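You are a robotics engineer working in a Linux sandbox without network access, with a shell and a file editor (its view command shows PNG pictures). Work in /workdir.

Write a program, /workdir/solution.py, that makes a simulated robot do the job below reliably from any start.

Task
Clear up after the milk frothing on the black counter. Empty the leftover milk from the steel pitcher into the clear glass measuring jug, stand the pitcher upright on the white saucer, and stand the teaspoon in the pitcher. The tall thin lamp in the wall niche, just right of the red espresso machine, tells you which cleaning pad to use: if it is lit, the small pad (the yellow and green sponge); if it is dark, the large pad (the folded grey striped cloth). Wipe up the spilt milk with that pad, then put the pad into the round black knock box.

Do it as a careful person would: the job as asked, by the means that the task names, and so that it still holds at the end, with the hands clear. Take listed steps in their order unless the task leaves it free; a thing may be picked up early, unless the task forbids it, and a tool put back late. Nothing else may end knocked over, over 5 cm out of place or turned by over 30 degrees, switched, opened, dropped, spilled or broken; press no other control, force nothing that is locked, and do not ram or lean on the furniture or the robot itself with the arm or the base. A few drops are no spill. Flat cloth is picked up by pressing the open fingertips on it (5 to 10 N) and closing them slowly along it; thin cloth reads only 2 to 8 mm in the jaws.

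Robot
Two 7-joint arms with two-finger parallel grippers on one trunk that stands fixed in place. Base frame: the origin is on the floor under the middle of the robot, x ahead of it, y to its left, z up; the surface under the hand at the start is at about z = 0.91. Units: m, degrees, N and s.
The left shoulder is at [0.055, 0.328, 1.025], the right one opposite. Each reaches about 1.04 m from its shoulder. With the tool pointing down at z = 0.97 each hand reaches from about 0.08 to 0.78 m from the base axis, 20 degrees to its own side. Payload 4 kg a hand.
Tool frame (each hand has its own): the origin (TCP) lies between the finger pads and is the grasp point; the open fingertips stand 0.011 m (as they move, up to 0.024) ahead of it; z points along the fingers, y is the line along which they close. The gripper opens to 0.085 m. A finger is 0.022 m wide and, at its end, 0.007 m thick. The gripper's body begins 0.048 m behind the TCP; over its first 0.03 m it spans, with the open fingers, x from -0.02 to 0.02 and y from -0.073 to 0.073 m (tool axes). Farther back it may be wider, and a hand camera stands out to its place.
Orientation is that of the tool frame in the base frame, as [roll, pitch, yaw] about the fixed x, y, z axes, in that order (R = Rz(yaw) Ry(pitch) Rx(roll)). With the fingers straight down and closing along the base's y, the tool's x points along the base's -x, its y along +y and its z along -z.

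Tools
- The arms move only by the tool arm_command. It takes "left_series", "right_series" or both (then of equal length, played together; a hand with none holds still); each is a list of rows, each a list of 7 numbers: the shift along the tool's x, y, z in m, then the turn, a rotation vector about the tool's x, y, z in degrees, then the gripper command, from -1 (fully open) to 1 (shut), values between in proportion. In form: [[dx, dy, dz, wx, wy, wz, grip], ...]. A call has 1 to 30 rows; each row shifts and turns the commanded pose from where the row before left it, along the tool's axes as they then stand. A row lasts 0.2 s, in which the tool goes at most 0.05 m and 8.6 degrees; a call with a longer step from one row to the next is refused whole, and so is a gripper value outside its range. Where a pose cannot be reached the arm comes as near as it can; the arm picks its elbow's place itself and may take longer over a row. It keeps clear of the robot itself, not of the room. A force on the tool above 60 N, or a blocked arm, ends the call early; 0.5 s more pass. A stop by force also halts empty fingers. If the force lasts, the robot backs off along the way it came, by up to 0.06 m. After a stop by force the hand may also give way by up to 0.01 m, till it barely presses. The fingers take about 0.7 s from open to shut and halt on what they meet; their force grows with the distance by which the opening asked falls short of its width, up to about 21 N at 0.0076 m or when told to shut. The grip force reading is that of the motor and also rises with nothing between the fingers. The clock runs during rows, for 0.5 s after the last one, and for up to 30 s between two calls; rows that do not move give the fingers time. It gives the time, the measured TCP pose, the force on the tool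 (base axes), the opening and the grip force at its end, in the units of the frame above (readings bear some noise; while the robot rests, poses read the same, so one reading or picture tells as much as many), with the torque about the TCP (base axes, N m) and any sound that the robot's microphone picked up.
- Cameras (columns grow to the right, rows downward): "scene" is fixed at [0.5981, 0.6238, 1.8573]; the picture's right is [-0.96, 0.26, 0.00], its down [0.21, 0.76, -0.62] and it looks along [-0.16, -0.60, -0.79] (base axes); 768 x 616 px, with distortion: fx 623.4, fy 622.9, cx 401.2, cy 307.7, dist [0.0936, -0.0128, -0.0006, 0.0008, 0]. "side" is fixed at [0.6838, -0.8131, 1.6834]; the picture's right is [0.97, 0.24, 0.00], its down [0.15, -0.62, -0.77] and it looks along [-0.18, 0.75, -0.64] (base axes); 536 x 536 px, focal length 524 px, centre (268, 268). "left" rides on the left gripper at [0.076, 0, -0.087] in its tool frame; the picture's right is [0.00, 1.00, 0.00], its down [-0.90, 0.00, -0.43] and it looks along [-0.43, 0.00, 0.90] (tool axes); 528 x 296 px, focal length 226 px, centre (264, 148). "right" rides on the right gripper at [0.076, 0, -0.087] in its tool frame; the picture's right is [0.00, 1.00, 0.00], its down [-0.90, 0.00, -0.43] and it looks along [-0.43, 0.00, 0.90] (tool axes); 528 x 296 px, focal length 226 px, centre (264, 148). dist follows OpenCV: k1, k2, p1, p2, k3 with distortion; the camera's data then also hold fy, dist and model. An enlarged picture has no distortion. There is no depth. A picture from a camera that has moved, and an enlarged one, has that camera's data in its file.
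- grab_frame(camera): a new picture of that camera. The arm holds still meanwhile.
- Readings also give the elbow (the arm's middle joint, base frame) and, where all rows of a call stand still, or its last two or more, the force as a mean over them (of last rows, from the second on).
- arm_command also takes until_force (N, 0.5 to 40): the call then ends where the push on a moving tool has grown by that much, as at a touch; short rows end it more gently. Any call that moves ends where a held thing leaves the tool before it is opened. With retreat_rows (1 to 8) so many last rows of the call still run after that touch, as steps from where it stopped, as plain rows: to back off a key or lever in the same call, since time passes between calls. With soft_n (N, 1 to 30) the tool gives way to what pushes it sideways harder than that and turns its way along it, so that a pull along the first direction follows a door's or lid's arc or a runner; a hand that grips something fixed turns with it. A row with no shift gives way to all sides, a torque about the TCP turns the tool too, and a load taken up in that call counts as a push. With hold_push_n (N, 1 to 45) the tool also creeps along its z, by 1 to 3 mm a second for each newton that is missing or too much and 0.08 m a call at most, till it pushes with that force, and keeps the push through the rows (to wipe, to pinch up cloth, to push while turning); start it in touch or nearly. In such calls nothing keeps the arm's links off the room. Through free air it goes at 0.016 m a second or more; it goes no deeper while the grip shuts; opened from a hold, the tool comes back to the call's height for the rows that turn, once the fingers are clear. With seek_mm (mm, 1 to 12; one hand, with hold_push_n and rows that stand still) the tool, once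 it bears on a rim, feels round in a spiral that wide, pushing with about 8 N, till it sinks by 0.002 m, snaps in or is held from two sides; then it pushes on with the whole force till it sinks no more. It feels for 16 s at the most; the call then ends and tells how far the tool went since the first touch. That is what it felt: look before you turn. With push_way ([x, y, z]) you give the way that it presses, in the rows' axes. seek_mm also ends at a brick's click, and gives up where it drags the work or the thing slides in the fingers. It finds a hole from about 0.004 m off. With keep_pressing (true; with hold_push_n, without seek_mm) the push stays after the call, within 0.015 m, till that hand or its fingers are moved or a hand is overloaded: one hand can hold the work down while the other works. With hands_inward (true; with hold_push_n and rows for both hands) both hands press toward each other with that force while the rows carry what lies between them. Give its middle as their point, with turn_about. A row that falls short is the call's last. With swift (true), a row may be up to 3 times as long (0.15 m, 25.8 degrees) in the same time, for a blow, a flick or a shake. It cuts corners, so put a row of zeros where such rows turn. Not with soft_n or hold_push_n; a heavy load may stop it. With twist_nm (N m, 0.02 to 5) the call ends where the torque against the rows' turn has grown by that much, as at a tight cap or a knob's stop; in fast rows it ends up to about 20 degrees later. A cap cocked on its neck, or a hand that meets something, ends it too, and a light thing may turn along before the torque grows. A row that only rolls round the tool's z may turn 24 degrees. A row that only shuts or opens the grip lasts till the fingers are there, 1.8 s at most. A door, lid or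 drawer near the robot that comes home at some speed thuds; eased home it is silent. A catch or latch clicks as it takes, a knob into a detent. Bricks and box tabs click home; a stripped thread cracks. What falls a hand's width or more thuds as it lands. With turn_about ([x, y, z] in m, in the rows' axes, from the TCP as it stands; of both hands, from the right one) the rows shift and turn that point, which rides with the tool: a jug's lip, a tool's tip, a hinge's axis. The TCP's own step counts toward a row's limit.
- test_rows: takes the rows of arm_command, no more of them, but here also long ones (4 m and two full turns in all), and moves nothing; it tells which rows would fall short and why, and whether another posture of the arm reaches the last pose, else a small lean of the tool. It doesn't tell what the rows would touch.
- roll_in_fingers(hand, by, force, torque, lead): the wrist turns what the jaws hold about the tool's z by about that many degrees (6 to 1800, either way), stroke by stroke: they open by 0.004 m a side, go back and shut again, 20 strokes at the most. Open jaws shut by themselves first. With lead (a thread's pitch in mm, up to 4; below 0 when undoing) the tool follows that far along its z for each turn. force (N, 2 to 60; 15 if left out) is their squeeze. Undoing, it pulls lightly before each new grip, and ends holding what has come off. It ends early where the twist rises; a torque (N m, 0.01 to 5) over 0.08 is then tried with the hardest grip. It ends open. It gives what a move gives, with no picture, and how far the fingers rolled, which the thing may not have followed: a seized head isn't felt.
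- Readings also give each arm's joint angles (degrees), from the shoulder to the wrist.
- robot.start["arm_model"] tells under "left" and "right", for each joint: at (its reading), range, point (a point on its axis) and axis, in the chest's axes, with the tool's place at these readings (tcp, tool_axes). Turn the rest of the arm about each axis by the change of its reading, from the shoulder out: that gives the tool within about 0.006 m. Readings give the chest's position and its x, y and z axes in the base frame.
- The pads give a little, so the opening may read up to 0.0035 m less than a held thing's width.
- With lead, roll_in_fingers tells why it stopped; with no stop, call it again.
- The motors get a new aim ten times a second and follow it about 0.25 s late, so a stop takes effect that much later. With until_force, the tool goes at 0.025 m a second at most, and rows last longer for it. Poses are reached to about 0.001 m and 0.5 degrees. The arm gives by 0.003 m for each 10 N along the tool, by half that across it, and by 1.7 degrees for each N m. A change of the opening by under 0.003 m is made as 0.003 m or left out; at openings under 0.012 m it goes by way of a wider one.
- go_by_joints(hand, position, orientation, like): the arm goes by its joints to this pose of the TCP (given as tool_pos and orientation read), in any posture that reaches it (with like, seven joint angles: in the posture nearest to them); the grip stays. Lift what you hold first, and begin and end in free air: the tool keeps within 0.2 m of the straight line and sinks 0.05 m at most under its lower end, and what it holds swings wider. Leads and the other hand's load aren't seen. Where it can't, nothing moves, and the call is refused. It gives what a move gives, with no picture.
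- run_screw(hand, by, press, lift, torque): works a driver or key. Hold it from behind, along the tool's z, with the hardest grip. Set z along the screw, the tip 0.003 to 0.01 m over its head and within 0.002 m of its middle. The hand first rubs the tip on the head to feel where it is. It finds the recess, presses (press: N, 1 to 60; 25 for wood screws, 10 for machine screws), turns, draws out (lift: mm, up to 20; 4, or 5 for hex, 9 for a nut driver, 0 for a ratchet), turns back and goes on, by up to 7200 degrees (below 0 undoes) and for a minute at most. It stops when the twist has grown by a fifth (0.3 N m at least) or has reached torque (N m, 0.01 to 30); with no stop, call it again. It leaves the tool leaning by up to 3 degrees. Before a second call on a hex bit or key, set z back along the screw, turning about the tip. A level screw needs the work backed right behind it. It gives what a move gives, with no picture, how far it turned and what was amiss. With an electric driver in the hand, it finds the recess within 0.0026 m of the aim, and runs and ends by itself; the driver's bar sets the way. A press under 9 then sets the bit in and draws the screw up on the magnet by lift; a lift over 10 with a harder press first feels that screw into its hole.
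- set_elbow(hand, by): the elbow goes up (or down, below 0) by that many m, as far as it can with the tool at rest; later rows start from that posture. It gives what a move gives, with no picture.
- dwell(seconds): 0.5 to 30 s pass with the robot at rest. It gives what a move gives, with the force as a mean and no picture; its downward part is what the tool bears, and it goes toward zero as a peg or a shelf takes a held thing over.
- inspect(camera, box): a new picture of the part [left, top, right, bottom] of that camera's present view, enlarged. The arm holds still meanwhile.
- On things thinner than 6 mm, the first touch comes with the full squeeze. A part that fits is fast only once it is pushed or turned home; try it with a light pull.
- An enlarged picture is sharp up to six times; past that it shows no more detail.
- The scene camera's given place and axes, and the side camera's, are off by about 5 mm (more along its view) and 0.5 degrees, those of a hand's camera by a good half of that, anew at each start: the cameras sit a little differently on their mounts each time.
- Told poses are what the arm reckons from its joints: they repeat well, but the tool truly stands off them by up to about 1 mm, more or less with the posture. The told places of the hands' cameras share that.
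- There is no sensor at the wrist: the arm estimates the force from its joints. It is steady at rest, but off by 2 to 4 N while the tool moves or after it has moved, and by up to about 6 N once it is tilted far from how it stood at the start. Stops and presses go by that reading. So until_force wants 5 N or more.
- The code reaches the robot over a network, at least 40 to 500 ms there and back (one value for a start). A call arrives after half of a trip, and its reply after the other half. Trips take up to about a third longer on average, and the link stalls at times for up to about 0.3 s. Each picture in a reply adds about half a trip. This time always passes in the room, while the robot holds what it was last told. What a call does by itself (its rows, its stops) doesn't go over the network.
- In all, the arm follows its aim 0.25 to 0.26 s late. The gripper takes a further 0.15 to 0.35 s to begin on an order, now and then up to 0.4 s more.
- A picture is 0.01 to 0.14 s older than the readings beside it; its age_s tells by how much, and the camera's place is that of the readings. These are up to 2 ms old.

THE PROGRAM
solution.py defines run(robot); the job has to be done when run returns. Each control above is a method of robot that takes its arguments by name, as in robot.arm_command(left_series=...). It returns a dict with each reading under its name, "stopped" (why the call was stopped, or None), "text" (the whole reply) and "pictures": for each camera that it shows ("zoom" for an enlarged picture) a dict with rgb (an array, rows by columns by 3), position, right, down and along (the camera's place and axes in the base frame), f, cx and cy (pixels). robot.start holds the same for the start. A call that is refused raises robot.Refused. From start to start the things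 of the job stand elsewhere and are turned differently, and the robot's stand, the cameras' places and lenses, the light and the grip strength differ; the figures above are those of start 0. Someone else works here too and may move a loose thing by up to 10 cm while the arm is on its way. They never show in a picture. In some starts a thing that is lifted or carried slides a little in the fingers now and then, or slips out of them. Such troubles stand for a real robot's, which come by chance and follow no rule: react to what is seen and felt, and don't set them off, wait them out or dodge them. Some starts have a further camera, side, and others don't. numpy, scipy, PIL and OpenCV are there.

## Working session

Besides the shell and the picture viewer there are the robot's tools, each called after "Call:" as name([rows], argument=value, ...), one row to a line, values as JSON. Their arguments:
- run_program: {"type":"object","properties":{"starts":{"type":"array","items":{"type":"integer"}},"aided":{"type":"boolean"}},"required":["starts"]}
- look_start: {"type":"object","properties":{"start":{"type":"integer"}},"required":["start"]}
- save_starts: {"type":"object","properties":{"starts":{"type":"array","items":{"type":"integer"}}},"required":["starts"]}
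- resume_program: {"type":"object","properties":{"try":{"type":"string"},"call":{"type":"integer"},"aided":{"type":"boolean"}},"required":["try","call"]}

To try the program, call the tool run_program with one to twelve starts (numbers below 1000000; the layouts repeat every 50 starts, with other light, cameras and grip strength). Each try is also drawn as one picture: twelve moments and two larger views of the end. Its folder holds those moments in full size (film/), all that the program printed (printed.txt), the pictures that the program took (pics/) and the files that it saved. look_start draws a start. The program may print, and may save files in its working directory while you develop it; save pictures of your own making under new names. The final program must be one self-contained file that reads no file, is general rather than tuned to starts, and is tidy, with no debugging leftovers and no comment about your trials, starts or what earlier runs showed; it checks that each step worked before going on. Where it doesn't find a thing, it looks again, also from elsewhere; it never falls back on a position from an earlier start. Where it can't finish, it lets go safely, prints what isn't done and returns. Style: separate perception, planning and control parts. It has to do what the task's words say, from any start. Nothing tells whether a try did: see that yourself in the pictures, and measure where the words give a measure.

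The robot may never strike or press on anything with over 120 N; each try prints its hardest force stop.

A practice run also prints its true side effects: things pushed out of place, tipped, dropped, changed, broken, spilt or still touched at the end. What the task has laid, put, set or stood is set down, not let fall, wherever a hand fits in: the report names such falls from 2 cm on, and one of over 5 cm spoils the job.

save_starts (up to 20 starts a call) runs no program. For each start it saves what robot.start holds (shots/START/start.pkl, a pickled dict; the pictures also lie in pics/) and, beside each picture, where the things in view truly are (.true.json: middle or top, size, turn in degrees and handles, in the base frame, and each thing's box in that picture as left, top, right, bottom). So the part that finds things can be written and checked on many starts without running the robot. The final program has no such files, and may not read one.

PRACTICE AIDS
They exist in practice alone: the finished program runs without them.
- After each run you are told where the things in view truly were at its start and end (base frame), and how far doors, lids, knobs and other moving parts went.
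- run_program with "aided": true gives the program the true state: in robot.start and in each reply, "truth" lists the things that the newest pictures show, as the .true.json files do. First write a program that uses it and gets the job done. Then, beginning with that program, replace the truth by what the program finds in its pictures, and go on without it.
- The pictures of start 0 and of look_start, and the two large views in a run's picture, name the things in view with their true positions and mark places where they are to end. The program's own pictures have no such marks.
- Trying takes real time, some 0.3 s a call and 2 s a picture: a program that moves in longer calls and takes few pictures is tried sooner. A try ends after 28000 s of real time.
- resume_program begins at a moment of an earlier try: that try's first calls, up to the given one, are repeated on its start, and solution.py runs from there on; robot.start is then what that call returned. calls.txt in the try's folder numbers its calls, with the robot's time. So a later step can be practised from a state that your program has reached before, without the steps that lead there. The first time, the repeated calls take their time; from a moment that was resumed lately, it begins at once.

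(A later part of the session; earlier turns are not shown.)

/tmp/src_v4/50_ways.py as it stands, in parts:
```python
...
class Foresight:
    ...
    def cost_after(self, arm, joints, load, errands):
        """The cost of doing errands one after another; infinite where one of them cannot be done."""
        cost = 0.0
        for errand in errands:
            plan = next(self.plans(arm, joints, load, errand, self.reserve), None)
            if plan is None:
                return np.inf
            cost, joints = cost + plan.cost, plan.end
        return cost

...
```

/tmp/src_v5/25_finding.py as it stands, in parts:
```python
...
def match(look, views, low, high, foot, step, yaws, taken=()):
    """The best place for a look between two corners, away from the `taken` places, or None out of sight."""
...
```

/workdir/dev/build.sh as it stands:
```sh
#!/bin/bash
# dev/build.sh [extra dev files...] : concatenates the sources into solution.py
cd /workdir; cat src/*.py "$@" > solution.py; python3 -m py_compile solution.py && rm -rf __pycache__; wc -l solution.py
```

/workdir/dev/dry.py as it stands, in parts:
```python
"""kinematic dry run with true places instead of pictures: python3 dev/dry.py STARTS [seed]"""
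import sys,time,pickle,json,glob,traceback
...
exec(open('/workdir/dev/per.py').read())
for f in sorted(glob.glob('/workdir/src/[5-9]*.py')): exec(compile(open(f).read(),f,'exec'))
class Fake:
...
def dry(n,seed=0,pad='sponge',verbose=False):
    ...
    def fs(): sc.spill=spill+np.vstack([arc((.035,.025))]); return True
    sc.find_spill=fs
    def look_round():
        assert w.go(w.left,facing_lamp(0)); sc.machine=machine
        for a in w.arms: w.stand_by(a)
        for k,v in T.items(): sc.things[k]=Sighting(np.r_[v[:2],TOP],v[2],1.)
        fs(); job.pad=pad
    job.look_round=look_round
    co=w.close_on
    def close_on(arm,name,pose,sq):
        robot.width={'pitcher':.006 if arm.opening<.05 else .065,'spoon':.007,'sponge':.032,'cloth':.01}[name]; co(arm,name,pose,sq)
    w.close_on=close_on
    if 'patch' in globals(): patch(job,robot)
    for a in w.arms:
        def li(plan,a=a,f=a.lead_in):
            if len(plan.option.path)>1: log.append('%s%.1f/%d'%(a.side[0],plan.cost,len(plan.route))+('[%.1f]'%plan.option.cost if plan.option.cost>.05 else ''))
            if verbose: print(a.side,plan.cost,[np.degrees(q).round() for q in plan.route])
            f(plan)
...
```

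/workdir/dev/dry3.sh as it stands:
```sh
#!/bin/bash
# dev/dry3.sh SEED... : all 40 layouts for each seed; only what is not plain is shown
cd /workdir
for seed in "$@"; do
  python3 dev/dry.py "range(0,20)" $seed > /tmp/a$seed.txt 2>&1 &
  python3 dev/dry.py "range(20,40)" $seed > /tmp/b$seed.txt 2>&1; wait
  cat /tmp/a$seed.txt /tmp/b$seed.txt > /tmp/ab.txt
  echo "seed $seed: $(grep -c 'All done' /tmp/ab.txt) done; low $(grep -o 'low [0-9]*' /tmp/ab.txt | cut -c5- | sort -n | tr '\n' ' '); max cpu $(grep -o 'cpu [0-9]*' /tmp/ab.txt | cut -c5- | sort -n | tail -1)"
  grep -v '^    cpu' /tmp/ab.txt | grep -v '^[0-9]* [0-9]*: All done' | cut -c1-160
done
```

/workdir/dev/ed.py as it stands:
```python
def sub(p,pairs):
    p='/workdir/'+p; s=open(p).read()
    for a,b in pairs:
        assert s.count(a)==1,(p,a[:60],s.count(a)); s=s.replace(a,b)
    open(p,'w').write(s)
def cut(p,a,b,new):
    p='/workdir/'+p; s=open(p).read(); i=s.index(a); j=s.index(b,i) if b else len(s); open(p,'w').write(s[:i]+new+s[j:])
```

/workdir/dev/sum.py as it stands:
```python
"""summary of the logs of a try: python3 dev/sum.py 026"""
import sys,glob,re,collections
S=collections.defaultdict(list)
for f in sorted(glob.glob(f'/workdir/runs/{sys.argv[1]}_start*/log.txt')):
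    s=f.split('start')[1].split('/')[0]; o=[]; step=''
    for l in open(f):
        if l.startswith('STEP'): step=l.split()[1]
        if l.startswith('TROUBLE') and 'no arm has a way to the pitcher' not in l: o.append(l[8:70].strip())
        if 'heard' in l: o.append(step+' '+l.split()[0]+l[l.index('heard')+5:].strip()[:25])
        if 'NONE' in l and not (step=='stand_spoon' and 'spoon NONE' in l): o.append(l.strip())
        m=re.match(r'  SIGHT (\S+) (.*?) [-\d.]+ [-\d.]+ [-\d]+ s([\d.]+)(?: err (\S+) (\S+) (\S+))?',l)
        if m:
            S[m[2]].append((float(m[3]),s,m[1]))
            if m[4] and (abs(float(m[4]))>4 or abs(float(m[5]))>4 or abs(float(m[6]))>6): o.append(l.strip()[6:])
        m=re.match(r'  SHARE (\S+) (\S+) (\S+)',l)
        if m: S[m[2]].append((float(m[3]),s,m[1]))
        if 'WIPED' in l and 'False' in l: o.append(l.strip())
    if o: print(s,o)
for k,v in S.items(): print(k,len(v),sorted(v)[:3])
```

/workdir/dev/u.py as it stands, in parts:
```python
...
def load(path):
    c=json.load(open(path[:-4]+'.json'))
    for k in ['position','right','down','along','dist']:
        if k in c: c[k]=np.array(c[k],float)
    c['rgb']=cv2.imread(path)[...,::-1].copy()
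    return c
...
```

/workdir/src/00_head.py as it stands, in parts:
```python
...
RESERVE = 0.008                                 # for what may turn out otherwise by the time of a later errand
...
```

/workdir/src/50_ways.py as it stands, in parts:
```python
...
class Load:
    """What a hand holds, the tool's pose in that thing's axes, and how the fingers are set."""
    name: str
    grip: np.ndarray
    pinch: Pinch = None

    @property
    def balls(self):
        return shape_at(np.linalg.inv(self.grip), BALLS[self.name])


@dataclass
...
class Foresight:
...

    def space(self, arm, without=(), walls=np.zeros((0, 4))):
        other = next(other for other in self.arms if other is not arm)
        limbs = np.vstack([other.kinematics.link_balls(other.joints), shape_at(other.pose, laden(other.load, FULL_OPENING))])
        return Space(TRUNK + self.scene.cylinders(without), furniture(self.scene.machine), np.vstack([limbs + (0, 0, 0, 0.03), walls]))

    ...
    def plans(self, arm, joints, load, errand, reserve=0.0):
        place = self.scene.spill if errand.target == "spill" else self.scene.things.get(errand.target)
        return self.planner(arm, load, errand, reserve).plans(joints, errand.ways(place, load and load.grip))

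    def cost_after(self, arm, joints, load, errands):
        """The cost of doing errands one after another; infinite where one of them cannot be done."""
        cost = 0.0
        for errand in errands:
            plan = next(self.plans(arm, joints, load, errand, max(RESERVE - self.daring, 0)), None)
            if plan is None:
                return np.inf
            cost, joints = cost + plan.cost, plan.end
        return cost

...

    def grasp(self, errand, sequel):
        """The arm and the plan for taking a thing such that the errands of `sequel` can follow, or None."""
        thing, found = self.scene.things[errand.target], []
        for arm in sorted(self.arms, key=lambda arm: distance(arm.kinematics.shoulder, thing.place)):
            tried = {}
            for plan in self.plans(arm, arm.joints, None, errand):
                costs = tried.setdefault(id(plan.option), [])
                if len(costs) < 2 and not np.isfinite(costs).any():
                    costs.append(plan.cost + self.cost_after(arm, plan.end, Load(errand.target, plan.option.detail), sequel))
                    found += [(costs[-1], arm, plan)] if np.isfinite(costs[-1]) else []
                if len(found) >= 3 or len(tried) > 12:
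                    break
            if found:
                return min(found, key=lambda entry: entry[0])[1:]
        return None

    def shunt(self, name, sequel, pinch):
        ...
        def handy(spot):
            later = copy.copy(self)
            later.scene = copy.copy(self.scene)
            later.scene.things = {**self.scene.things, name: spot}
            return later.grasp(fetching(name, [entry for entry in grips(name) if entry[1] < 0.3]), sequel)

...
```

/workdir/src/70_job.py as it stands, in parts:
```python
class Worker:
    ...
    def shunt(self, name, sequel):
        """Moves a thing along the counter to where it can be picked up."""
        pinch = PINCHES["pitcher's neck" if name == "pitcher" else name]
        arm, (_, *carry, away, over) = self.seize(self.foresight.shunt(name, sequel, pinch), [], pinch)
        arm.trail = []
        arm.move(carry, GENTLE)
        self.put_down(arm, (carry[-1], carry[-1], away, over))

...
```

```bash
cd /workdir && python3 dev/sum.py 040; grep -v '^  ROUTE' runs/040_start45/log.txt | awk '/STEP empty/,/STEP wipe_up/' | cut -c1-150 | grep -v 'SURVEY' | head -150
```

```text
22 ['SIGHT #81-86 saucer NONE', 'SIGHT #137-142 pitcher NONE']
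30411 ['SIGHT #73-78 saucer NONE', 'SIGHT #131-136 pitcher NONE', 'go_by_joints was refused: it found no way there; nothing moved', 'SIGHT #210-215 knock box NONE', 'go_by_joints was refused: it found no way there; nothing moved']
45 ['SIGHT #133-137 saucer NONE', 'the spoon is not in the fingers', 'SIGHT #221-225 pitcher NONE']
73132 ['SIGHT #77-81 saucer NONE', 'SIGHT #134-138 pitcher NONE']
jug 9 [(0.27, '22', '#53-58'), (0.29, '30411', '#38-43'), (0.3, '30411', '#45-50')]
pitcher 25 [(0.48, '22', '#148-153'), (0.5, '73132', '#126-131'), (0.53, '45', '#84-89')]
lightness 4 [(0.76, '30411', '#61'), (0.96, '22', '#70'), (1.0, '45', '#122')]
saucer 8 [(0.67, '30411', '#83-89'), (0.67, '73132', '#87-93'), (0.7, '45', '#143-149')]
spoon 10 [(0.55, '73132', '#111-117'), (0.56, '73132', '#102-108'), (0.6, '45', '#159-165')]
sponge 8 [(0.68, '73132', '#164-170'), (0.69, '45', '#256-262'), (0.69, '73132', '#172-178')]
knock box 11 [(0.29, '45', '#294-299'), (0.34, '73132', '#209-213'), (0.46, '22', '#209-213')]
yellowness 4 [(0.15, '73132', '#232'), (0.16, '45', '#317'), (0.17, '30411', '#237')]
STEP empty_pitcher #16
TROUBLE no arm has a way to the pitcher
  PLAN right cost 0.31/0.03 hd -97 dsc 70 cam -0.3 [ 0.472 -0.355  1.077] [10 17  0 82 19 87 70]
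#17 57/117 go_ r   [0.4725, -0.355, 1.0867] F [-1.5, -0.5, -0.2] o 0.0853 0.0 [0, 0, 0, 0, 0, 0, 0]  
  SIGHT #18-23 pitcher 0.469 -0.384 -97 s0.72 err -2 0 -0
#24 67/143 arm r 3 {'until_force': 10.0} [0.4722, -0.3557, 1.0763] F [0.0, 0.5, -0.4] o 0.0853 0.2   
  SIGHT #25-30 pitcher 0.469 -0.384 -97 s0.71 err -2 -0 -0
#31 78/169 arm r 3  [0.4723, -0.3557, 1.078] F [-0.1, 0.6, -0.9] o 0.0853 0.1   
#32 80/172 arm r 7  [0.4689, -0.3849, 0.9964] F [0.6, 0.5, -1.3] o 0.0853 0.0   
#33 82/177 arm r 5  [0.4684, -0.3845, 0.9967] F [-0.1, 0.5, -1.3] o 0.0695 31.8   
  HOLD pitcher centre in own axes [-17.   0.  48.] {'yaw': -97.0, 'tilt': 0, 'foot_top_z': [0.91, 1.007]}
#34 85/183 arm r 11  [0.494, -0.551, 1.0051] F [-0.1, 1.0, -3.0] o 0.0695 32.2   
#35 87/186 arm r 3 {'until_force': 10.0} [0.4945, -0.5501, 1.013] F [-0.2, 1.1, -2.4] o 0.0695 31.8   
#36 90/190 arm r 15 {'until_force': 6.0} [0.4951, -0.5497, 0.997] F [-1.1, -0.2, -2.8] o 0.0695 31.8  stopped in row 9 (right hand): the force on the 
  HOLD pitcher centre in own axes [-17.  -0.  49.] {'yaw': -117.0, 'tilt': 0, 'foot_top_z': [0.91, 1.007]}
#37 92/195 arm r 5  [0.4952, -0.5498, 0.9972] F [-1.0, -0.1, -1.0] o 0.0853 0.1   
#38 95/201 arm r 7  [0.508, -0.5235, 1.0789] F [-1.5, -0.1, -1.8] o 0.0853 0.0   
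  PLAN right cost 0.26/0.00 hd 15 dsc 45 cam 0.7 [ 0.4  -0.37  1.33] [-37 -18   0  85 -34  83  47]
#39 98/208 go_ r   [0.3998, -0.3701, 1.3306] F [0.6, -0.5, -2.5] o 0.0853 0.0 [3, 0, 2, 0, 1, -1, -1]  
TROUBLE no arm has a way to the pitcher
  SIGHT #44-49 pitcher 0.492 -0.550 -117 s0.71 err -3 -1 -0
TROUBLE no arm has a way to the pitcher
  PLAN right cost 0.31/0.03 hd -117 dsc 70 cam -0.3 [ 0.506 -0.525  1.077] [-12  27   0  67  19  92  74]
#50 121/276 go_ r   [0.506, -0.5246, 1.0867] F [-0.6, 0.1, 0.4] o 0.0853 0.0 [-1, 0, -1, 0, 1, 0, 0]  
  SIGHT #51-56 pitcher 0.494 -0.550 -117 s0.68 err -2 -0 -0
#57 131/307 arm r 3 {'until_force': 10.0} [0.5068, -0.5241, 1.0766] F [-0.5, -0.6, -0.6] o 0.0853 0.0   
  SIGHT #58-63 pitcher 0.494 -0.551 -117 s0.67 err -2 -1 -0
#64 141/340 arm r 3  [0.5066, -0.5254, 1.0771] F [0.4, 0.0, -0.5] o 0.0853 0.0   
#65 143/346 arm r 7  [0.4937, -0.5516, 0.9979] F [-0.4, 1.3, -0.4] o 0.0853 0.1   
#66 145/351 arm r 5  [0.4942, -0.5513, 0.9984] F [-0.5, 1.1, 2.2] o 0.0691 31.6   
  HOLD pitcher centre in own axes [-19.   1.  48.] {'yaw': -117.0, 'tilt': 0, 'foot_top_z': [0.91, 1.007]}
#67 147/354 arm r 3  [0.495, -0.5506, 1.0033] F [-1.2, 0.5, -3.6] o 0.0691 32.0   
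#68 148/357 arm r 3 {'until_force': 10.0} [0.4942, -0.551, 1.0136] F [-0.5, 0.7, -3.0] o 0.0691 31.6   
#69 151/363 arm r 15 {'until_force': 6.0} [0.4944, -0.5503, 0.9984] F [-1.1, 0.8, -2.9] o 0.0691 31.6  stopped in row 9 (right hand): the force on the
  HOLD pitcher centre in own axes [-18.   1.  49.] {'yaw': -118.0, 'tilt': 0, 'foot_top_z': [0.91, 1.007]}
#70 154/368 arm r 5  [0.4946, -0.5504, 0.9985] F [-0.5, 0.7, -0.6] o 0.0853 0.0   
#71 156/372 arm r 7  [0.5079, -0.5242, 1.0798] F [0.8, 1.3, -2.0] o 0.0853 0.1   
  PLAN right cost 0.28/0.00 hd 15 dsc 45 cam 0.7 [ 0.4  -0.37  1.33] [-37 -18   0  85 -34  83  47]
#72 160/380 go_ r   [0.4, -0.3702, 1.3304] F [0.8, -1.5, -2.1] o 0.0853 0.0 [3, 0, 2, 0, 1, -1, -1]  
  PLAN left cost 1.81/0.00 hd -27 dsc 10 cam 1.0 [ 0.454 -0.453  0.992] [ 79  59   0  50 -88 -51  80]
#73 165/392 go_ l   [0.7375, -0.1052, 1.3607] F [1.6, -1.1, 1.9] o 0.0853 0.1 [0, 0, 0, 0, 1, 0, -1]  
#74 169/401 go_ l   [0.4529, -0.454, 1.0888] F [3.4, 0.6, 1.5] o 0.0853 0.0 [1, 0, 1, 0, -1, 0, 0]  
  SIGHT #75-81 pitcher 0.494 -0.549 -118 s0.63 err -3 -0 0
#82 181/433 arm l 3  [0.454, -0.4529, 1.0888] F [2.4, 1.0, 1.3] o 0.0256 0.0   
#83 185/443 arm l 7 {'until_force': 10.0} [0.4534, -0.4522, 0.9914] F [3.0, 1.0, 1.6] o 0.0256 0.1   
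  SIGHT #84-89 pitcher 0.494 -0.549 -118 s0.53 err -3 -0 0
#90 195/476 arm l 3  [0.4533, -0.4522, 0.9916] F [2.9, 1.0, 1.7] o 0.0256 0.1   
#91 198/484 arm l 7  [0.5283, -0.4899, 0.9768] F [1.6, 1.4, 2.1] o 0.0256 0.2   
#92 200/492 arm l 5  [0.5282, -0.4901, 0.9767] F [2.3, 1.3, 0.8] o 0.0058 30.5   
  HOLD pitcher centre in own axes [-15.   7.  48.] {'yaw': -120.0, 'tilt': 0, 'foot_top_z': [0.91, 1.007]}
#93 203/498 arm l 9  [0.5277, -0.4898, 1.112] F [2.3, -0.7, -1.2] o 0.0058 30.3   
  HOLD pitcher centre in own axes [-16.   7.  48.] {'yaw': -120.0, 'tilt': 1, 'foot_top_z': [1.045, 1.143]}
  PLAN left cost 0.52/0.00 hd -27 dsc 10 cam 0.9 [0.649 0.049 1.135] [ 23  20   0 119   9 -39   0]
#94 206/506 go_ l   [0.6568, -0.3737, 1.2388] F [2.2, -1.2, 0.0] o 0.0058 30.3 [-1, 0, -2, 0, 1, -1, 0]  
#95 210/522 go_ l   [0.7532, -0.1193, 1.2454] F [3.0, -0.1, -1.4] o 0.0058 30.8 [-1, 0, -1, 0, 2, -1, -1]  
#96 212/530 go_ l   [0.7467, 0.0279, 1.1759] F [1.7, -0.8, -1.8] o 0.0058 30.7 [0, 0, 0, 0, 0, 1, 0]  
#97 215/540 go_ l   [0.6468, 0.0465, 1.1282] F [2.5, 0.3, -1.0] o 0.0058 30.1 [-2, 0, -2, 0, -1, 0, 1]  
  SIGHT #98-103 jug 0.585 -0.054 -57 s0.34 err 0 1 0
  HOLD pitcher centre in own axes [-15.   8.  49.] {'yaw': -122.0, 'tilt': 0, 'foot_top_z': [1.061, 1.159]}
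#104 227/575 arm l 10  [0.6471, 0.0464, 1.1491] F [3.0, 0.3, -1.6] o 0.0058 30.4   
  SIGHT #105-110 jug 0.586 -0.054 -57 s0.37 err 0 1 0
#111 241/626 arm l 24  [0.621, 0.0018, 1.1798] F [2.5, -0.2, -0.6] o 0.0058 30.4   
#112 247/670 arm l 24  [0.5802, -0.0708, 1.1777] F [2.7, -0.4, 0.8] o 0.0058 30.4   
#113 250/676 dwe r   [0.4001, -0.3703, 1.3303] F [1.8, -1.3, -1.0] o 0.0853 0.1   
#114 254/686 arm l 17  [0.6336, 0.0243, 1.1695] F [1.9, 0.8, 0.7] o 0.0058 30.1   
#115 258/698 arm l 16  [0.6473, 0.0471, 1.1286] F [2.7, -0.6, -0.1] o 0.0058 29.7   
  HOLD pitcher centre in own axes [-15.   7.  49.] {'yaw': -122.0, 'tilt': 1, 'foot_top_z': [1.062, 1.16]}
  SHARE #122 lightness 1.00
STEP stand_pitcher #122
  PLAN left cost 0.49/0.00 hd -44 dsc 10 cam 1.0 [ 0.653 -0.376  0.998] [ 40  55 -30  60 -47 -25  73]
#123 267/727 go_ l   [0.6922, -0.1741, 1.1425] F [3.3, 1.1, 0.7] o 0.0058 30.1 [1, 0, 2, 0, 1, 0, -2]  
#124 271/734 go_ l   [0.6524, -0.3759, 1.1118] F [3.7, 1.1, 0.3] o 0.0058 30.2 [1, 0, 2, 0, 0, 0, -2]  
  SIGHT #125-130 saucer 0.602 -0.422 0 s0.85 err -3 1 0
  HOLD pitcher centre in own axes [-15.   7.  49.] {'yaw': -136.0, 'tilt': 0, 'foot_top_z': [1.045, 1.143]}
#131 282/763 arm l 8 {'until_force': 10.0} [0.6533, -0.3765, 1.0049] F [3.4, 0.6, -0.7] o 0.0058 30.7   
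#132 286/772 arm l 15 {'until_force': 6.0} [0.6545, -0.3763, 0.9892] F [1.6, 0.6, 1.0] o 0.0058 30.0  stopped in row 11 (left hand): the force on the 
  HOLD pitcher centre in own axes [-15.   7.  49.] {'yaw': -137.0, 'tilt': 1, 'foot_top_z': [0.923, 1.022]}
  SIGHT #133-137 saucer NONE
#138 293/795 arm l 5  [0.6531, -0.3762, 0.9887] F [2.3, 1.1, 2.0] o 0.0256 0.2   
#139 296/800 arm l 10  [0.5947, -0.3177, 1.0791] F [3.3, 0.5, 2.4] o 0.0259 0.1   
  PLAN left cost 0.51/0.00 hd -15 dsc 45 cam 0.7 [0.4  0.37 1.33] [-37 -18   0  85 -34  83  47]
#140 301/806 go_ l   [0.7055, 0.0986, 1.2428] F [2.1, -0.4, 1.1] o 0.0259 0.0 [-2, 0, -2, 0, 2, -1, -2]  
#141 305/811 go_ l   [0.3996, 0.3701, 1.3305] F [2.2, -0.9, -0.4] o 0.0259 0.0 [4, 0, 2, 0, 2, -1, -1]  
#142 307/816 arm l 3  [0.4, 0.3702, 1.3304] F [2.0, -0.6, -0.3] o 0.0853 0.0   
  SIGHT #143-149 saucer 0.602 -0.423 0 s0.70 err -2 0 0
  SIGHT #150-156 pitcher 0.602 -0.426 -135 s0.65 err -3 2 0
STEP stand_spoon #156
  PLAN right cost 0.88/0.20 hd -89 dsc 80 cam 0.2 [ 0.544 -0.186  1.035] [  22   30    0   66    9   88 -112]
#157 331/873 go_ r   [0.4902, -0.3161, 1.1976] F [0.0, -1.8, -0.9] o 0.0853 0.1 [-1, 0, -1, 0, 0, 0, 0]  
#158 336/881 go_ r   [0.5435, -0.1853, 1.0558] F [0.9, 0.3, -0.5] o 0.0853 0.0 [2, 0, 3, 0, -2, 0, 1]  
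  SIGHT #159-165 spoon 0.544 -0.219 -89 s0.60 err -2 -1 1
#166 348/913 arm r 3  [0.5435, -0.1853, 1.0558] F [0.2, 0.3, -1.0] o 0.0302 0.1   
#167 350/915 arm r 4 {'until_force': 10.0} [0.5434, -0.1859, 1.0349] F [-0.3, 0.0, -2.5] o 0.0302 0.0   
  SIGHT #168-174 spoon 0.544 -0.218 -89 s0.63 err -2 -0 1
#175 362/943 arm r 3  [0.544, -0.1847, 1.0352] F [0.2, -0.5, -2.4] o 0.0302 0.1   
#176 364/948 arm r 7  [0.543, -0.1915, 0.9419] F [1.7, -1.9, -1.2] o 0.0302 0.1   
#177 366/953 arm r 7 {'until_force': 6.0} [0.5435, -0.1917, 0.9352] F [1.3, -1.0, 1.1] o 0.0302 0.0  stopped in row 5 (right hand): the force on the t
#178 368/957 arm r 3  [0.5432, -0.1919, 0.9371] F [1.0, -1.4, -0.2] o 0.0302 0.0   
#179 371/965 arm r 5  [0.5432, -0.1919, 0.937] F [0.9, -1.3, -0.4] o 0.0 22.7   
  HOLD spoon centre in own axes [ 70. -64.   7.] {'yaw': -103.0, 'tilt': 13, 'foot_top_z': [0.907, 0.928]}
TROUBLE the spoon is not in the fingers
#180 373/970 arm r 3  [0.5432, -0.1919, 0.937] F [1.0, -1.3, -0.2] o 0.0299 0.1   
#181 375/977 arm r 8  [0.5436, -0.1854, 1.0568] F [1.3, -0.6, -1.4] o 0.0299 0.0   
  PLAN right cost 0.58/0.00 hd 15 dsc 45 cam 0.7 [ 0.4  -0.37  1.33] [ 41 -28  30  85   9  74   8]
#182 380/988 go_ r   [0.4874, -0.2532, 1.2385] F [-0.1, -0.1, -1.4] o 0.0299 0.1 [-6, 0, -6, 0, 0, 0, 0]  
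#183 384/1001 go_ r   [0.4002, -0.3695, 1.3301] F [0.3, -0.2, -2.1] o 0.0299 0.0 [0, 0, 0, 0, 0, 0, 0]  
#184 386/1006 arm r 3  [0.4002, -0.3695, 1.3301] F [0.2, -0.1, -1.9] o 0.085 0.1   
  PLAN right cost 0.29/0.00 hd -100 dsc 70 cam -0.3 [ 0.487 -0.246  1.034] [23 25  0 76 17 90 55]
#189 397/1039 go_ r   [0.4862, -0.2458, 1.0556] F [0.6, -0.2, -0.2] o 0.085 0.2 [0, 0, 0, 0, 0, 0, 0]  
  SIGHT #190-196 spoon 0.479 -0.290 -100 s0.65 err -2 -1 3
#197 409/1079 arm r 3  [0.4861, -0.2458, 1.0559] F [0.6, 0.0, -0.4] o 0.0295 0.1   
#198 411/1082 arm r 4 {'until_force': 10.0} [0.4871, -0.2464, 1.0334] F [0.2, -0.8, -0.4] o 0.0295 0.1   
  SIGHT #199-205 spoon 0.479 -0.290 -100 s0.67 err -2 -1 3
#206 423/1121 arm r 3  [0.4871, -0.2465, 1.0346] F [-0.4, -0.6, -1.1] o 0.0295 0.1   
#207 425/1128 arm r 7  [0.4852, -0.2594, 0.9429] F [0.5, 0.4, -0.7] o 0.0295 0.0   
#208 427/1133 arm r 7 {'until_force': 6.0} [0.4852, -0.2604, 0.9358] F [-0.3, 0.2, -0.1] o 0.0295 0.2  stopped in row 5 (right hand): the force on the
#209 429/1138 arm r 3  [0.4847, -0.2604, 0.9373] F [-0.2, -0.3, -2.0] o 0.0295 0.1   
#210 432/1143 arm r 5  [0.4847, -0.2604, 0.9378] F [-0.3, -0.2, -0.9] o 0.0076 31.8   
  HOLD spoon centre in own axes [-1. -0.  7.] {'yaw': -102.0, 'tilt': 15, 'foot_top_z': [0.906, 0.928]}
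#211 434/1149 arm r 9  [0.4844, -0.2594, 1.0714] F [0.3, -0.7, -2.1] o 0.0076 31.8   
  HOLD spoon centre in own axes [-2.  0.  7.] {'yaw': -103.0, 'tilt': 16, 'foot_top_z': [1.04, 1.062]}
  PLAN right cost 0.59/0.08 hd 20 dsc 36 cam 0.8 [ 0.598 -0.428  1.037] [-30   8   0  99 -57  48  80]
#212 438/1157 go_ r   [0.5299, -0.2637, 1.1718] F [0.5, -0.5, -2.2] o 0.0076 31.7 [1, 0, 1, 0, 0, 0, 0]  
#213 441/1166 go_ r   [0.6105, -0.4232, 1.1672] F [1.2, -0.4, -1.8] o 0.0076 32.1 [3, 0, 3, 0, 0, 1, 0]  
  SIGHT #214-218 pitcher 0.602 -0.429 -135 s0.63 err -3 -2 0
  HOLD spoon centre in own axes [-2. -2. 10.] {'yaw': 175.0, 'tilt': 98, 'foot_top_z': [1.065, 1.205]}
#219 450/1195 arm r 4  [0.6086, -0.4275, 1.1476] F [0.0, -0.2, -0.7] o 0.0029 26.3   
#220 457/1213 arm r 30 {'until_force': 6.0} [0.5959, -0.4314, 1.0366] F [-0.1, -0.7, 0.9] o 0.0029 26.8   
  SIGHT #221-225 pitcher NONE
#226 466/1240 arm r 5  [0.596, -0.4314, 1.0369] F [0.0, -0.7, 1.0] o 0.0248 0.1   
#227 468/1243 arm r 6  [0.5502, -0.448, 1.0911] F [0.2, -1.1, -1.9] o 0.0248 0.1   
  PLAN right cost 0.29/0.00 hd 15 dsc 45 cam 0.7 [ 0.4  -0.37  1.33] [-37 -18   0  85 -34  83  47]
#228 472/1248 go_ r   [0.3998, -0.3694, 1.3301] F [1.2, -1.3, -1.8] o 0.0248 0.1 [2, 0, 1, 0, 1, 0, 0]  
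#229 474/1252 arm r 3  [0.4, -0.3695, 1.3299] F [1.3, -1.1, -1.7] o 0.0853 0.1   
  SIGHT #230-236 pitcher 0.602 -0.426 -135 s0.60 err -3 2 0
  SIGHT #237-242 spoon NONE
STEP wipe_up #242
```

Call:
save_starts(starts=[40,41,42,43,44,45,46,47,48,49])

```text
shots/40: start.pkl, pics/000_scene.true.json, pics/000_right.true.json, pics/000_left.true.json, pics/000_side.true.json
shots/41: start.pkl, pics/000_scene.true.json, pics/000_right.true.json, pics/000_left.true.json, pics/000_side.true.json
shots/42: start.pkl, pics/000_scene.true.json, pics/000_right.true.json, pics/000_left.true.json, pics/000_side.true.json
shots/43: start.pkl, pics/000_scene.true.json, pics/000_right.true.json, pics/000_left.true.json, pics/000_side.true.json
shots/44: start.pkl, pics/000_scene.true.json, pics/000_right.true.json, pics/000_left.true.json, pics/000_side.true.json
shots/45: start.pkl, pics/000_scene.true.json, pics/000_right.true.json, pics/000_left.true.json, pics/000_side.true.json
shots/46: start.pkl, pics/000_scene.true.json, pics/000_right.true.json, pics/000_left.true.json, pics/000_side.true.json
shots/47: start.pkl, pics/000_scene.true.json, pics/000_right.true.json, pics/000_left.true.json, pics/000_side.true.json
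shots/48: start.pkl, pics/000_scene.true.json, pics/000_right.true.json, pics/000_left.true.json, pics/000_side.true.json
shots/49: start.pkl, pics/000_scene.true.json, pics/000_right.true.json, pics/000_left.true.json, pics/000_side.true.json
```

```bash
cd /workdir && cat runs/032_start45/printed.txt; awk '{print $1,$2,$4}' runs/032_start45/calls.txt | awk '{k=$3; if(k!=p){printf "%s%s@%s:%s", (NR>1?" ":""),$1,$2,substr(k,1,3)}; p=k} END{print ""}' | cut -c1-700; cat dev/stands.json | head -c 300
```

```text
stand_spoon: the spoon is not in the fingers
All done.
1@5.4:go_ 3@11.3:gra 4@12.0:ins 5@17.5:go_ 9@31.4:gra 17@57.2:go_ 18@57.6:gra 22@63.6:ins 23@66.1:arm 31@87.2:go_ 36@101.6:gra 40@107.4:ins 41@109.8:arm 46@122.7:go_ 48@125.7:gra 52@131.3:ins 53@135.7:arm 54@136.2:gra 58@142.0:ins 59@149.2:arm 61@157.7:dwe 62@162.2:arm 64@166.8:gra 68@169.6:ins 70@174.0:go_ 71@174.5:gra 75@179.7:ins 77@183.2:arm 79@186.4:gra 83@191.6:ins 84@194.3:arm 86@201.1:go_ 88@209.5:arm 89@209.9:gra 93@215.5:ins 96@217.8:gra 100@223.7:ins 103@232.3:go_ 105@237.9:gra 109@244.3:ins 111@248.0:arm 119@267.5:go_ 121@274.2:arm 122@274.7:gra 126@285.9:go_ 128@290.1:gra 132@296.4:ins 134@300.1:arm 141@317.6:go_ 143@321.4:gra 147@326.0:ins 148@328.6:arm 150@336.1:gra 154@341.1:
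{"0": [0.481, 0.481], "1": [0.431, 0.431], "2": [0.381, 0.431], "3": [0.431, 0.431], "4": [0.481, 0.431], "5": [0.481, 0.481], "6": [0.431, 0.431], "7": [0.481, 0.431], "8": [0.381, 0.381], "9": [0.431, 0.431], "10": [0.431, 0.381], "11": [0.431, 0.381], "12": [0.431, 0.431], "13": [0.431, 0.481], "
```

```bash
cd /workdir && python3 - <<'EOF'
import json,sys; sys.path.insert(0,'dev')
from ed import sub
S=json.load(open('dev/stands.json'))
END={40:(.479,.431),41:(.479,.431),42:(.479,.431),43:(.429,.481),44:(.479,.381),45:(.479,.481),46:(.429,.431),47:(.429,.431),48:(.429,.381),49:(.429,.431)}
S.update({str(k):list(v) for k,v in END.items()}); json.dump(S,open('dev/stands.json','w'))
sub('dev/dry.py',[("for f in sorted(glob.glob('/workdir/src/[5-9]*.py')): exec","for f in sorted(glob.glob(os.environ.get('SRC','/workdir/src')+'/*.py')): exec"),
("    co=w.close_on\n","    co=w.close_on; sh=w.shunt\n    def shunt(name,seq): log.append('SHUNT:'+name); sh(name,seq)\n    w.shunt=shunt\n")])
open('dev/dry3.sh','w').write('''#!/bin/bash
# dev/dry3.sh SEED... : all 50 layouts for each seed; only what is not plain is shown
cd /workdir
for seed in "$@"; do
  python3 dev/dry.py "range(0,50,2)" $seed > /tmp/a$seed.txt 2>&1 &
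  python3 dev/dry.py "range(1,50,2)" $seed > /tmp/b$seed.txt 2>&1; wait
  cat /tmp/a$seed.txt /tmp/b$seed.txt > /tmp/ab.txt
  echo "seed $seed: $(grep -c 'All done' /tmp/ab.txt) done; low sum $(grep -o 'low [0-9]*' /tmp/ab.txt | cut -c5- | paste -sd+ | bc); max cpu $(grep -o 'cpu [0-9]*' /tmp/ab.txt | cut -c5- | sort -n | tail -1)"
  awk '/^[0-9]+ [0-9]+:/{n=$1} /SHUNT/{k=gsub(/SHUNT/,"SHUNT"); match($0,/SHUNT:[a-z]+/); printf "%s:%s x%d  ", n, substr($0,RSTART+6,RLENGTH-6), k} END{print ""}' /tmp/ab.txt
  grep -v '^    cpu' /tmp/ab.txt | grep -v '^[0-9]* [0-9]*: All done' | cut -c1-160
done
''')
EOF
which bc || sed -i 's/| paste -sd+ | bc/| awk "{s+=\\$1} END{print s}"/' dev/dry3.sh
(echo OLD; SRC=/tmp/src_v5 ATT=8 dev/dry3.sh 0 5; echo NEW; ATT=8 dev/dry3.sh 0 5) > /tmp/dry_out.txt 2>&1; cat /tmp/dry_out.txt
```

```text
Still running in the background as job /tmp/bash_jobs.1000/3dcd0101284e (pid 11763).which: no bc in (/usr/local/sbin:/usr/local/bin:/usr/sbin:/usr/bin:/sbin:/bin)
```

```bash
cat /tmp/dry_out.txt
```

```text
OLD
seed 0: 50 done; low sum 2282; max cpu 33
8:pitcher x1  10:spoon x1  14:spoon x1  24:pitcher x1  38:pitcher x1  42:pitcher x1  44:pitcher x1  1:pitcher x1  7:sponge x1  9:pitcher x1  17:pitcher x1  21:pitcher x1  25:pitcher x1  31:pitcher x1  45:pitcher x1  
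seed 5: 50 done; low sum 2083; max cpu 35
6:sponge x1  10:spoon x1  18:pitcher x1  20:pitcher x1  22:spoon x1  26:pitcher x1  30:pitcher x1  36:pitcher x1  40:pitcher x1  48:pitcher x1  7:pitcher x1  15:pitcher x1  19:pitcher x1  21:pitcher x1  23:pitcher x1  25:pitcher x1  49:pitcher x1  
NEW
seed 0: 50 done; low sum 0; max cpu 27
8:pitcher x1  10:spoon x1  14:spoon x1  16:pitcher x1  24:pitcher x1  38:pitcher x1  42:pitcher x1  44:pitcher x1  1:pitcher x1  7:sponge x1  9:pitcher x1  17:pitcher x1  21:pitcher x1  25:pitcher x1  31:pitcher x1  45:pitcher x1  
seed 5: 50 done; low sum 2; max cpu 26
6:sponge x1  10:spoon x1  18:pitcher x1  20:pitcher x1  22:spoon x1  26:pitcher x1  30:pitcher x1  36:pitcher x1  40:pitcher x1  7:pitcher x1  15:pitcher x1  19:pitcher x1  21:pitcher x1  23:pitcher x1  25:pitcher x2  49:pitcher x1  
```

```bash
cd /workdir && python3 - <<'EOF'
import sys; sys.path.insert(0,'dev')
from ed import sub
sub('src/50_ways.py',[('''    def space(self, arm, without=()''','''    @property
    def reserve(self):
        return max(RESERVE - self.daring, 0)

    def space(self, arm, without=()'''),
('errand, max(RESERVE - self.daring, 0)), None)','errand, self.reserve), None)'),
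('def grasp(self, errand, sequel):','def grasp(self, errand, sequel, reserve=0.0):'),
('self.plans(arm, arm.joints, None, errand):','self.plans(arm, arm.joints, None, errand, reserve):'),
('if entry[1] < 0.3]), sequel)','if entry[1] < 0.3]), sequel, self.reserve)')])
EOF
ATT=8 dev/dry3.sh 0 5 > /tmp/dry_out.txt 2>&1; cat /tmp/dry_out.txt
```

```text
seed 0: 50 done; low sum 1; max cpu 50
8:pitcher x1  10:spoon x1  14:spoon x1  16:pitcher x1  24:pitcher x1  38:pitcher x1  42:pitcher x1  44:pitcher x1  1:pitcher x1  7:sponge x1  9:pitcher x1  17:pitcher x1  21:pitcher x1  25:pitcher x1  31:pitcher x1  45:pitcher x1  
seed 5: 50 done; low sum 2; max cpu 23
6:sponge x1  10:spoon x1  18:pitcher x1  20:pitcher x1  22:spoon x1  26:pitcher x1  30:pitcher x1  36:pitcher x1  40:pitcher x1  7:pitcher x1  15:pitcher x1  19:pitcher x1  21:pitcher x1  23:pitcher x1  25:pitcher x2  49:pitcher x1  
```

```bash
cd /workdir && dev/build.sh && cp solution.py /tmp/solution_041.py && diff <(cat /tmp/src_v5/*.py) solution.py | grep '^>' | cut -c1-170 | head -90; python3 -m pyflakes solution.py 2>&1 | head; python3 -c "
import numpy as np
r=np.random.default_rng(); L=r.permutation(50); print([[int(50*r.integers(100,19999)+l) for l in L[i:i+12]] for i in (0,12,24,36)])"
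```

```text
1910 solution.py
> CRUISE = 0.135                                  # how high hands and loads travel, to pass over all the things
> def headroom(pose, shape):
>     """How high over the counter a shape hangs."""
>     return float((placed(pose, shape[:, :3])[:, 2] - shape[:, 3]).min() - TOP)
> 
> 
>         return min(self.space.hand_clearance(poses, self.shape), self.height(track), self.space.link_clearance(self.kinematics, track))
> 
>     def height(self, track):
>         """How low over the counter hand and load come in these postures."""
>         return min(headroom(self.kinematics.forward(joints)[0], self.shape) for joints in track)
>         """Postures to pass on the way from one to another, or None; it dips among the things only where it must."""
>         wanted, best, highest = min(self.height([start, goal]), CRUISE) - 0.01, None, -np.inf
>         for legs, height in itertools.islice(self.free_routes(start, goal), 8):
>             if height > highest:
>                 best, highest = legs, height
>             if highest > wanted:
>                 break
>         return best and [hop for leg in best for hop in self.hops(*leg)]
> 
>     def free_routes(self, start, goal):
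>         """The legs of each route that keeps clear of everything, and how low it comes."""
>                 tracks = [np.linspace(a, b, 2 + int(np.abs(b - a).max() / 0.09)) for a, b in legs]
>                     yield legs, self.height(np.vstack(tracks))
> def overhead(pose):
>     """A pose of the open hand, raised till that passes over all the things."""
>     return shift(z=max(CRUISE - headroom(pose, hand_shape(FULL_OPENING)), 0.01)) @ pose
> 
> 
> def way_in(name, pose):
>     """Straight down from over the things to just short of a grip, and in to it."""
>     short = shift(z=rise) @ pose @ shift(z=-back)
>     return [overhead(short), short, pose]
>         yield Option([*way_in(name, thing.pose @ grip), shift(z=CRUISE) @ thing.pose @ grip], cost, grip)
>         yield Option(way_in(name, thing.pose @ grip) + carry + way_in(name, spot.pose @ grip)[1::-1], cost, grip)
>     """Down onto one of some spots, back out along the fingers, and up."""
>         away = near @ shift(z=-0.085)
>         yield Option([shift(z=TOP + CRUISE - spot.place[2]) @ spot.pose @ grip, near, away, overhead(away)])
>         yield Option([shift(z=CRUISE) @ poses[0], *poses, shift(z=CRUISE) @ poses[-1]], cost)
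>     @property
>     def reserve(self):
>         return max(RESERVE - self.daring, 0)
> 
>             plan = next(self.plans(arm, joints, load, errand, self.reserve), None)
>     def grasp(self, errand, sequel, reserve=0.0):
>             for plan in self.plans(arm, arm.joints, None, errand, reserve):
>             return later.grasp(fetching(name, [entry for entry in grips(name) if entry[1] < 0.3]), sequel, self.reserve)
>     def lower(self, waypoints):
>         """Takes the tool down among the things, and gives up at once if it meets one."""
>         if self.send(self.rows(waypoints, GENTLE), until_force=10.0):
>             raise Trouble(f"something is in the way of the {self.side} hand")
> 
>             path = self.refit(arm, errand, plan.option.path, before)
>             if path:
>                 return arm, path
>     def refit(self, arm, errand, path, before):
>         """A path for the target as it stood `before`, fitted to a new look; None where things have moved too much."""
>         after = self.locate(errand.target, self.others(arm))
>         path = [after.pose @ np.linalg.inv(before.pose) @ pose for pose in path]
>         fits = after.agrees_with(before, LOOKS[errand.target])
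>         return path if fits and self.foresight.planner(arm, arm.load, errand).can_follow(arm.joints, path) else None
> 
>         arm, (_, *carry, away, over) = self.seize(self.foresight.shunt(name, sequel, pinch), [], pinch)
>         self.put_down(arm, (carry[-1], carry[-1], away, over))
>         arm, path = self.approach(errand, lambda: self.foresight.grasp(errand, sequel))
>         arm.trail = path[:3]
>         arm.lower(path[:2])
>         path = self.refit(arm, errand, path[1:], self.scene.things[name])
>         if path is None:
>             raise Trouble(f"the way to the {name} has changed")
>         short, pose, *rest = path
>         arm.trail[1:] = short, pose
>         arm.move([short], GENTLE)
>         arm.load, arm.trail = None, [*reversed(way_out), arm.pose]
>         above, near, *way_out = path
>         arm.lower([above, shift(z=0.008) @ near])
>         self.release(arm, arm.load.pinch.spread, [arm.pose @ np.linalg.inv(near) @ pose for pose in way_out])
>         if arm.feel(inside) and arm.holds() and separation(arm.pose, inside)[0] > 0.015:
>             arm.feel(inside)
>         self.release(arm, errand.opening, [arm.pose @ np.linalg.inv(inside) @ away])
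>         arm.lower([above, shift(z=0.012) @ down])
python3.13: No module named pyflakes
[[730827, 848274, 666094, 544119, 176265, 548526, 48670, 414399, 644002, 299950, 39254, 187193], [714281, 363312, 536772, 310346, 344628, 460990, 602782, 380208, 806855, 463592, 520853, 339101], [695657, 673571, 931841, 825537, 602468, 884606, 122260, 557314, 213938, 431435, 878439, 449466], [635397, 490409, 816311, 282845, 256679, 915384, 140117, 896748, 560025, 959913, 484273, 976886]]
```

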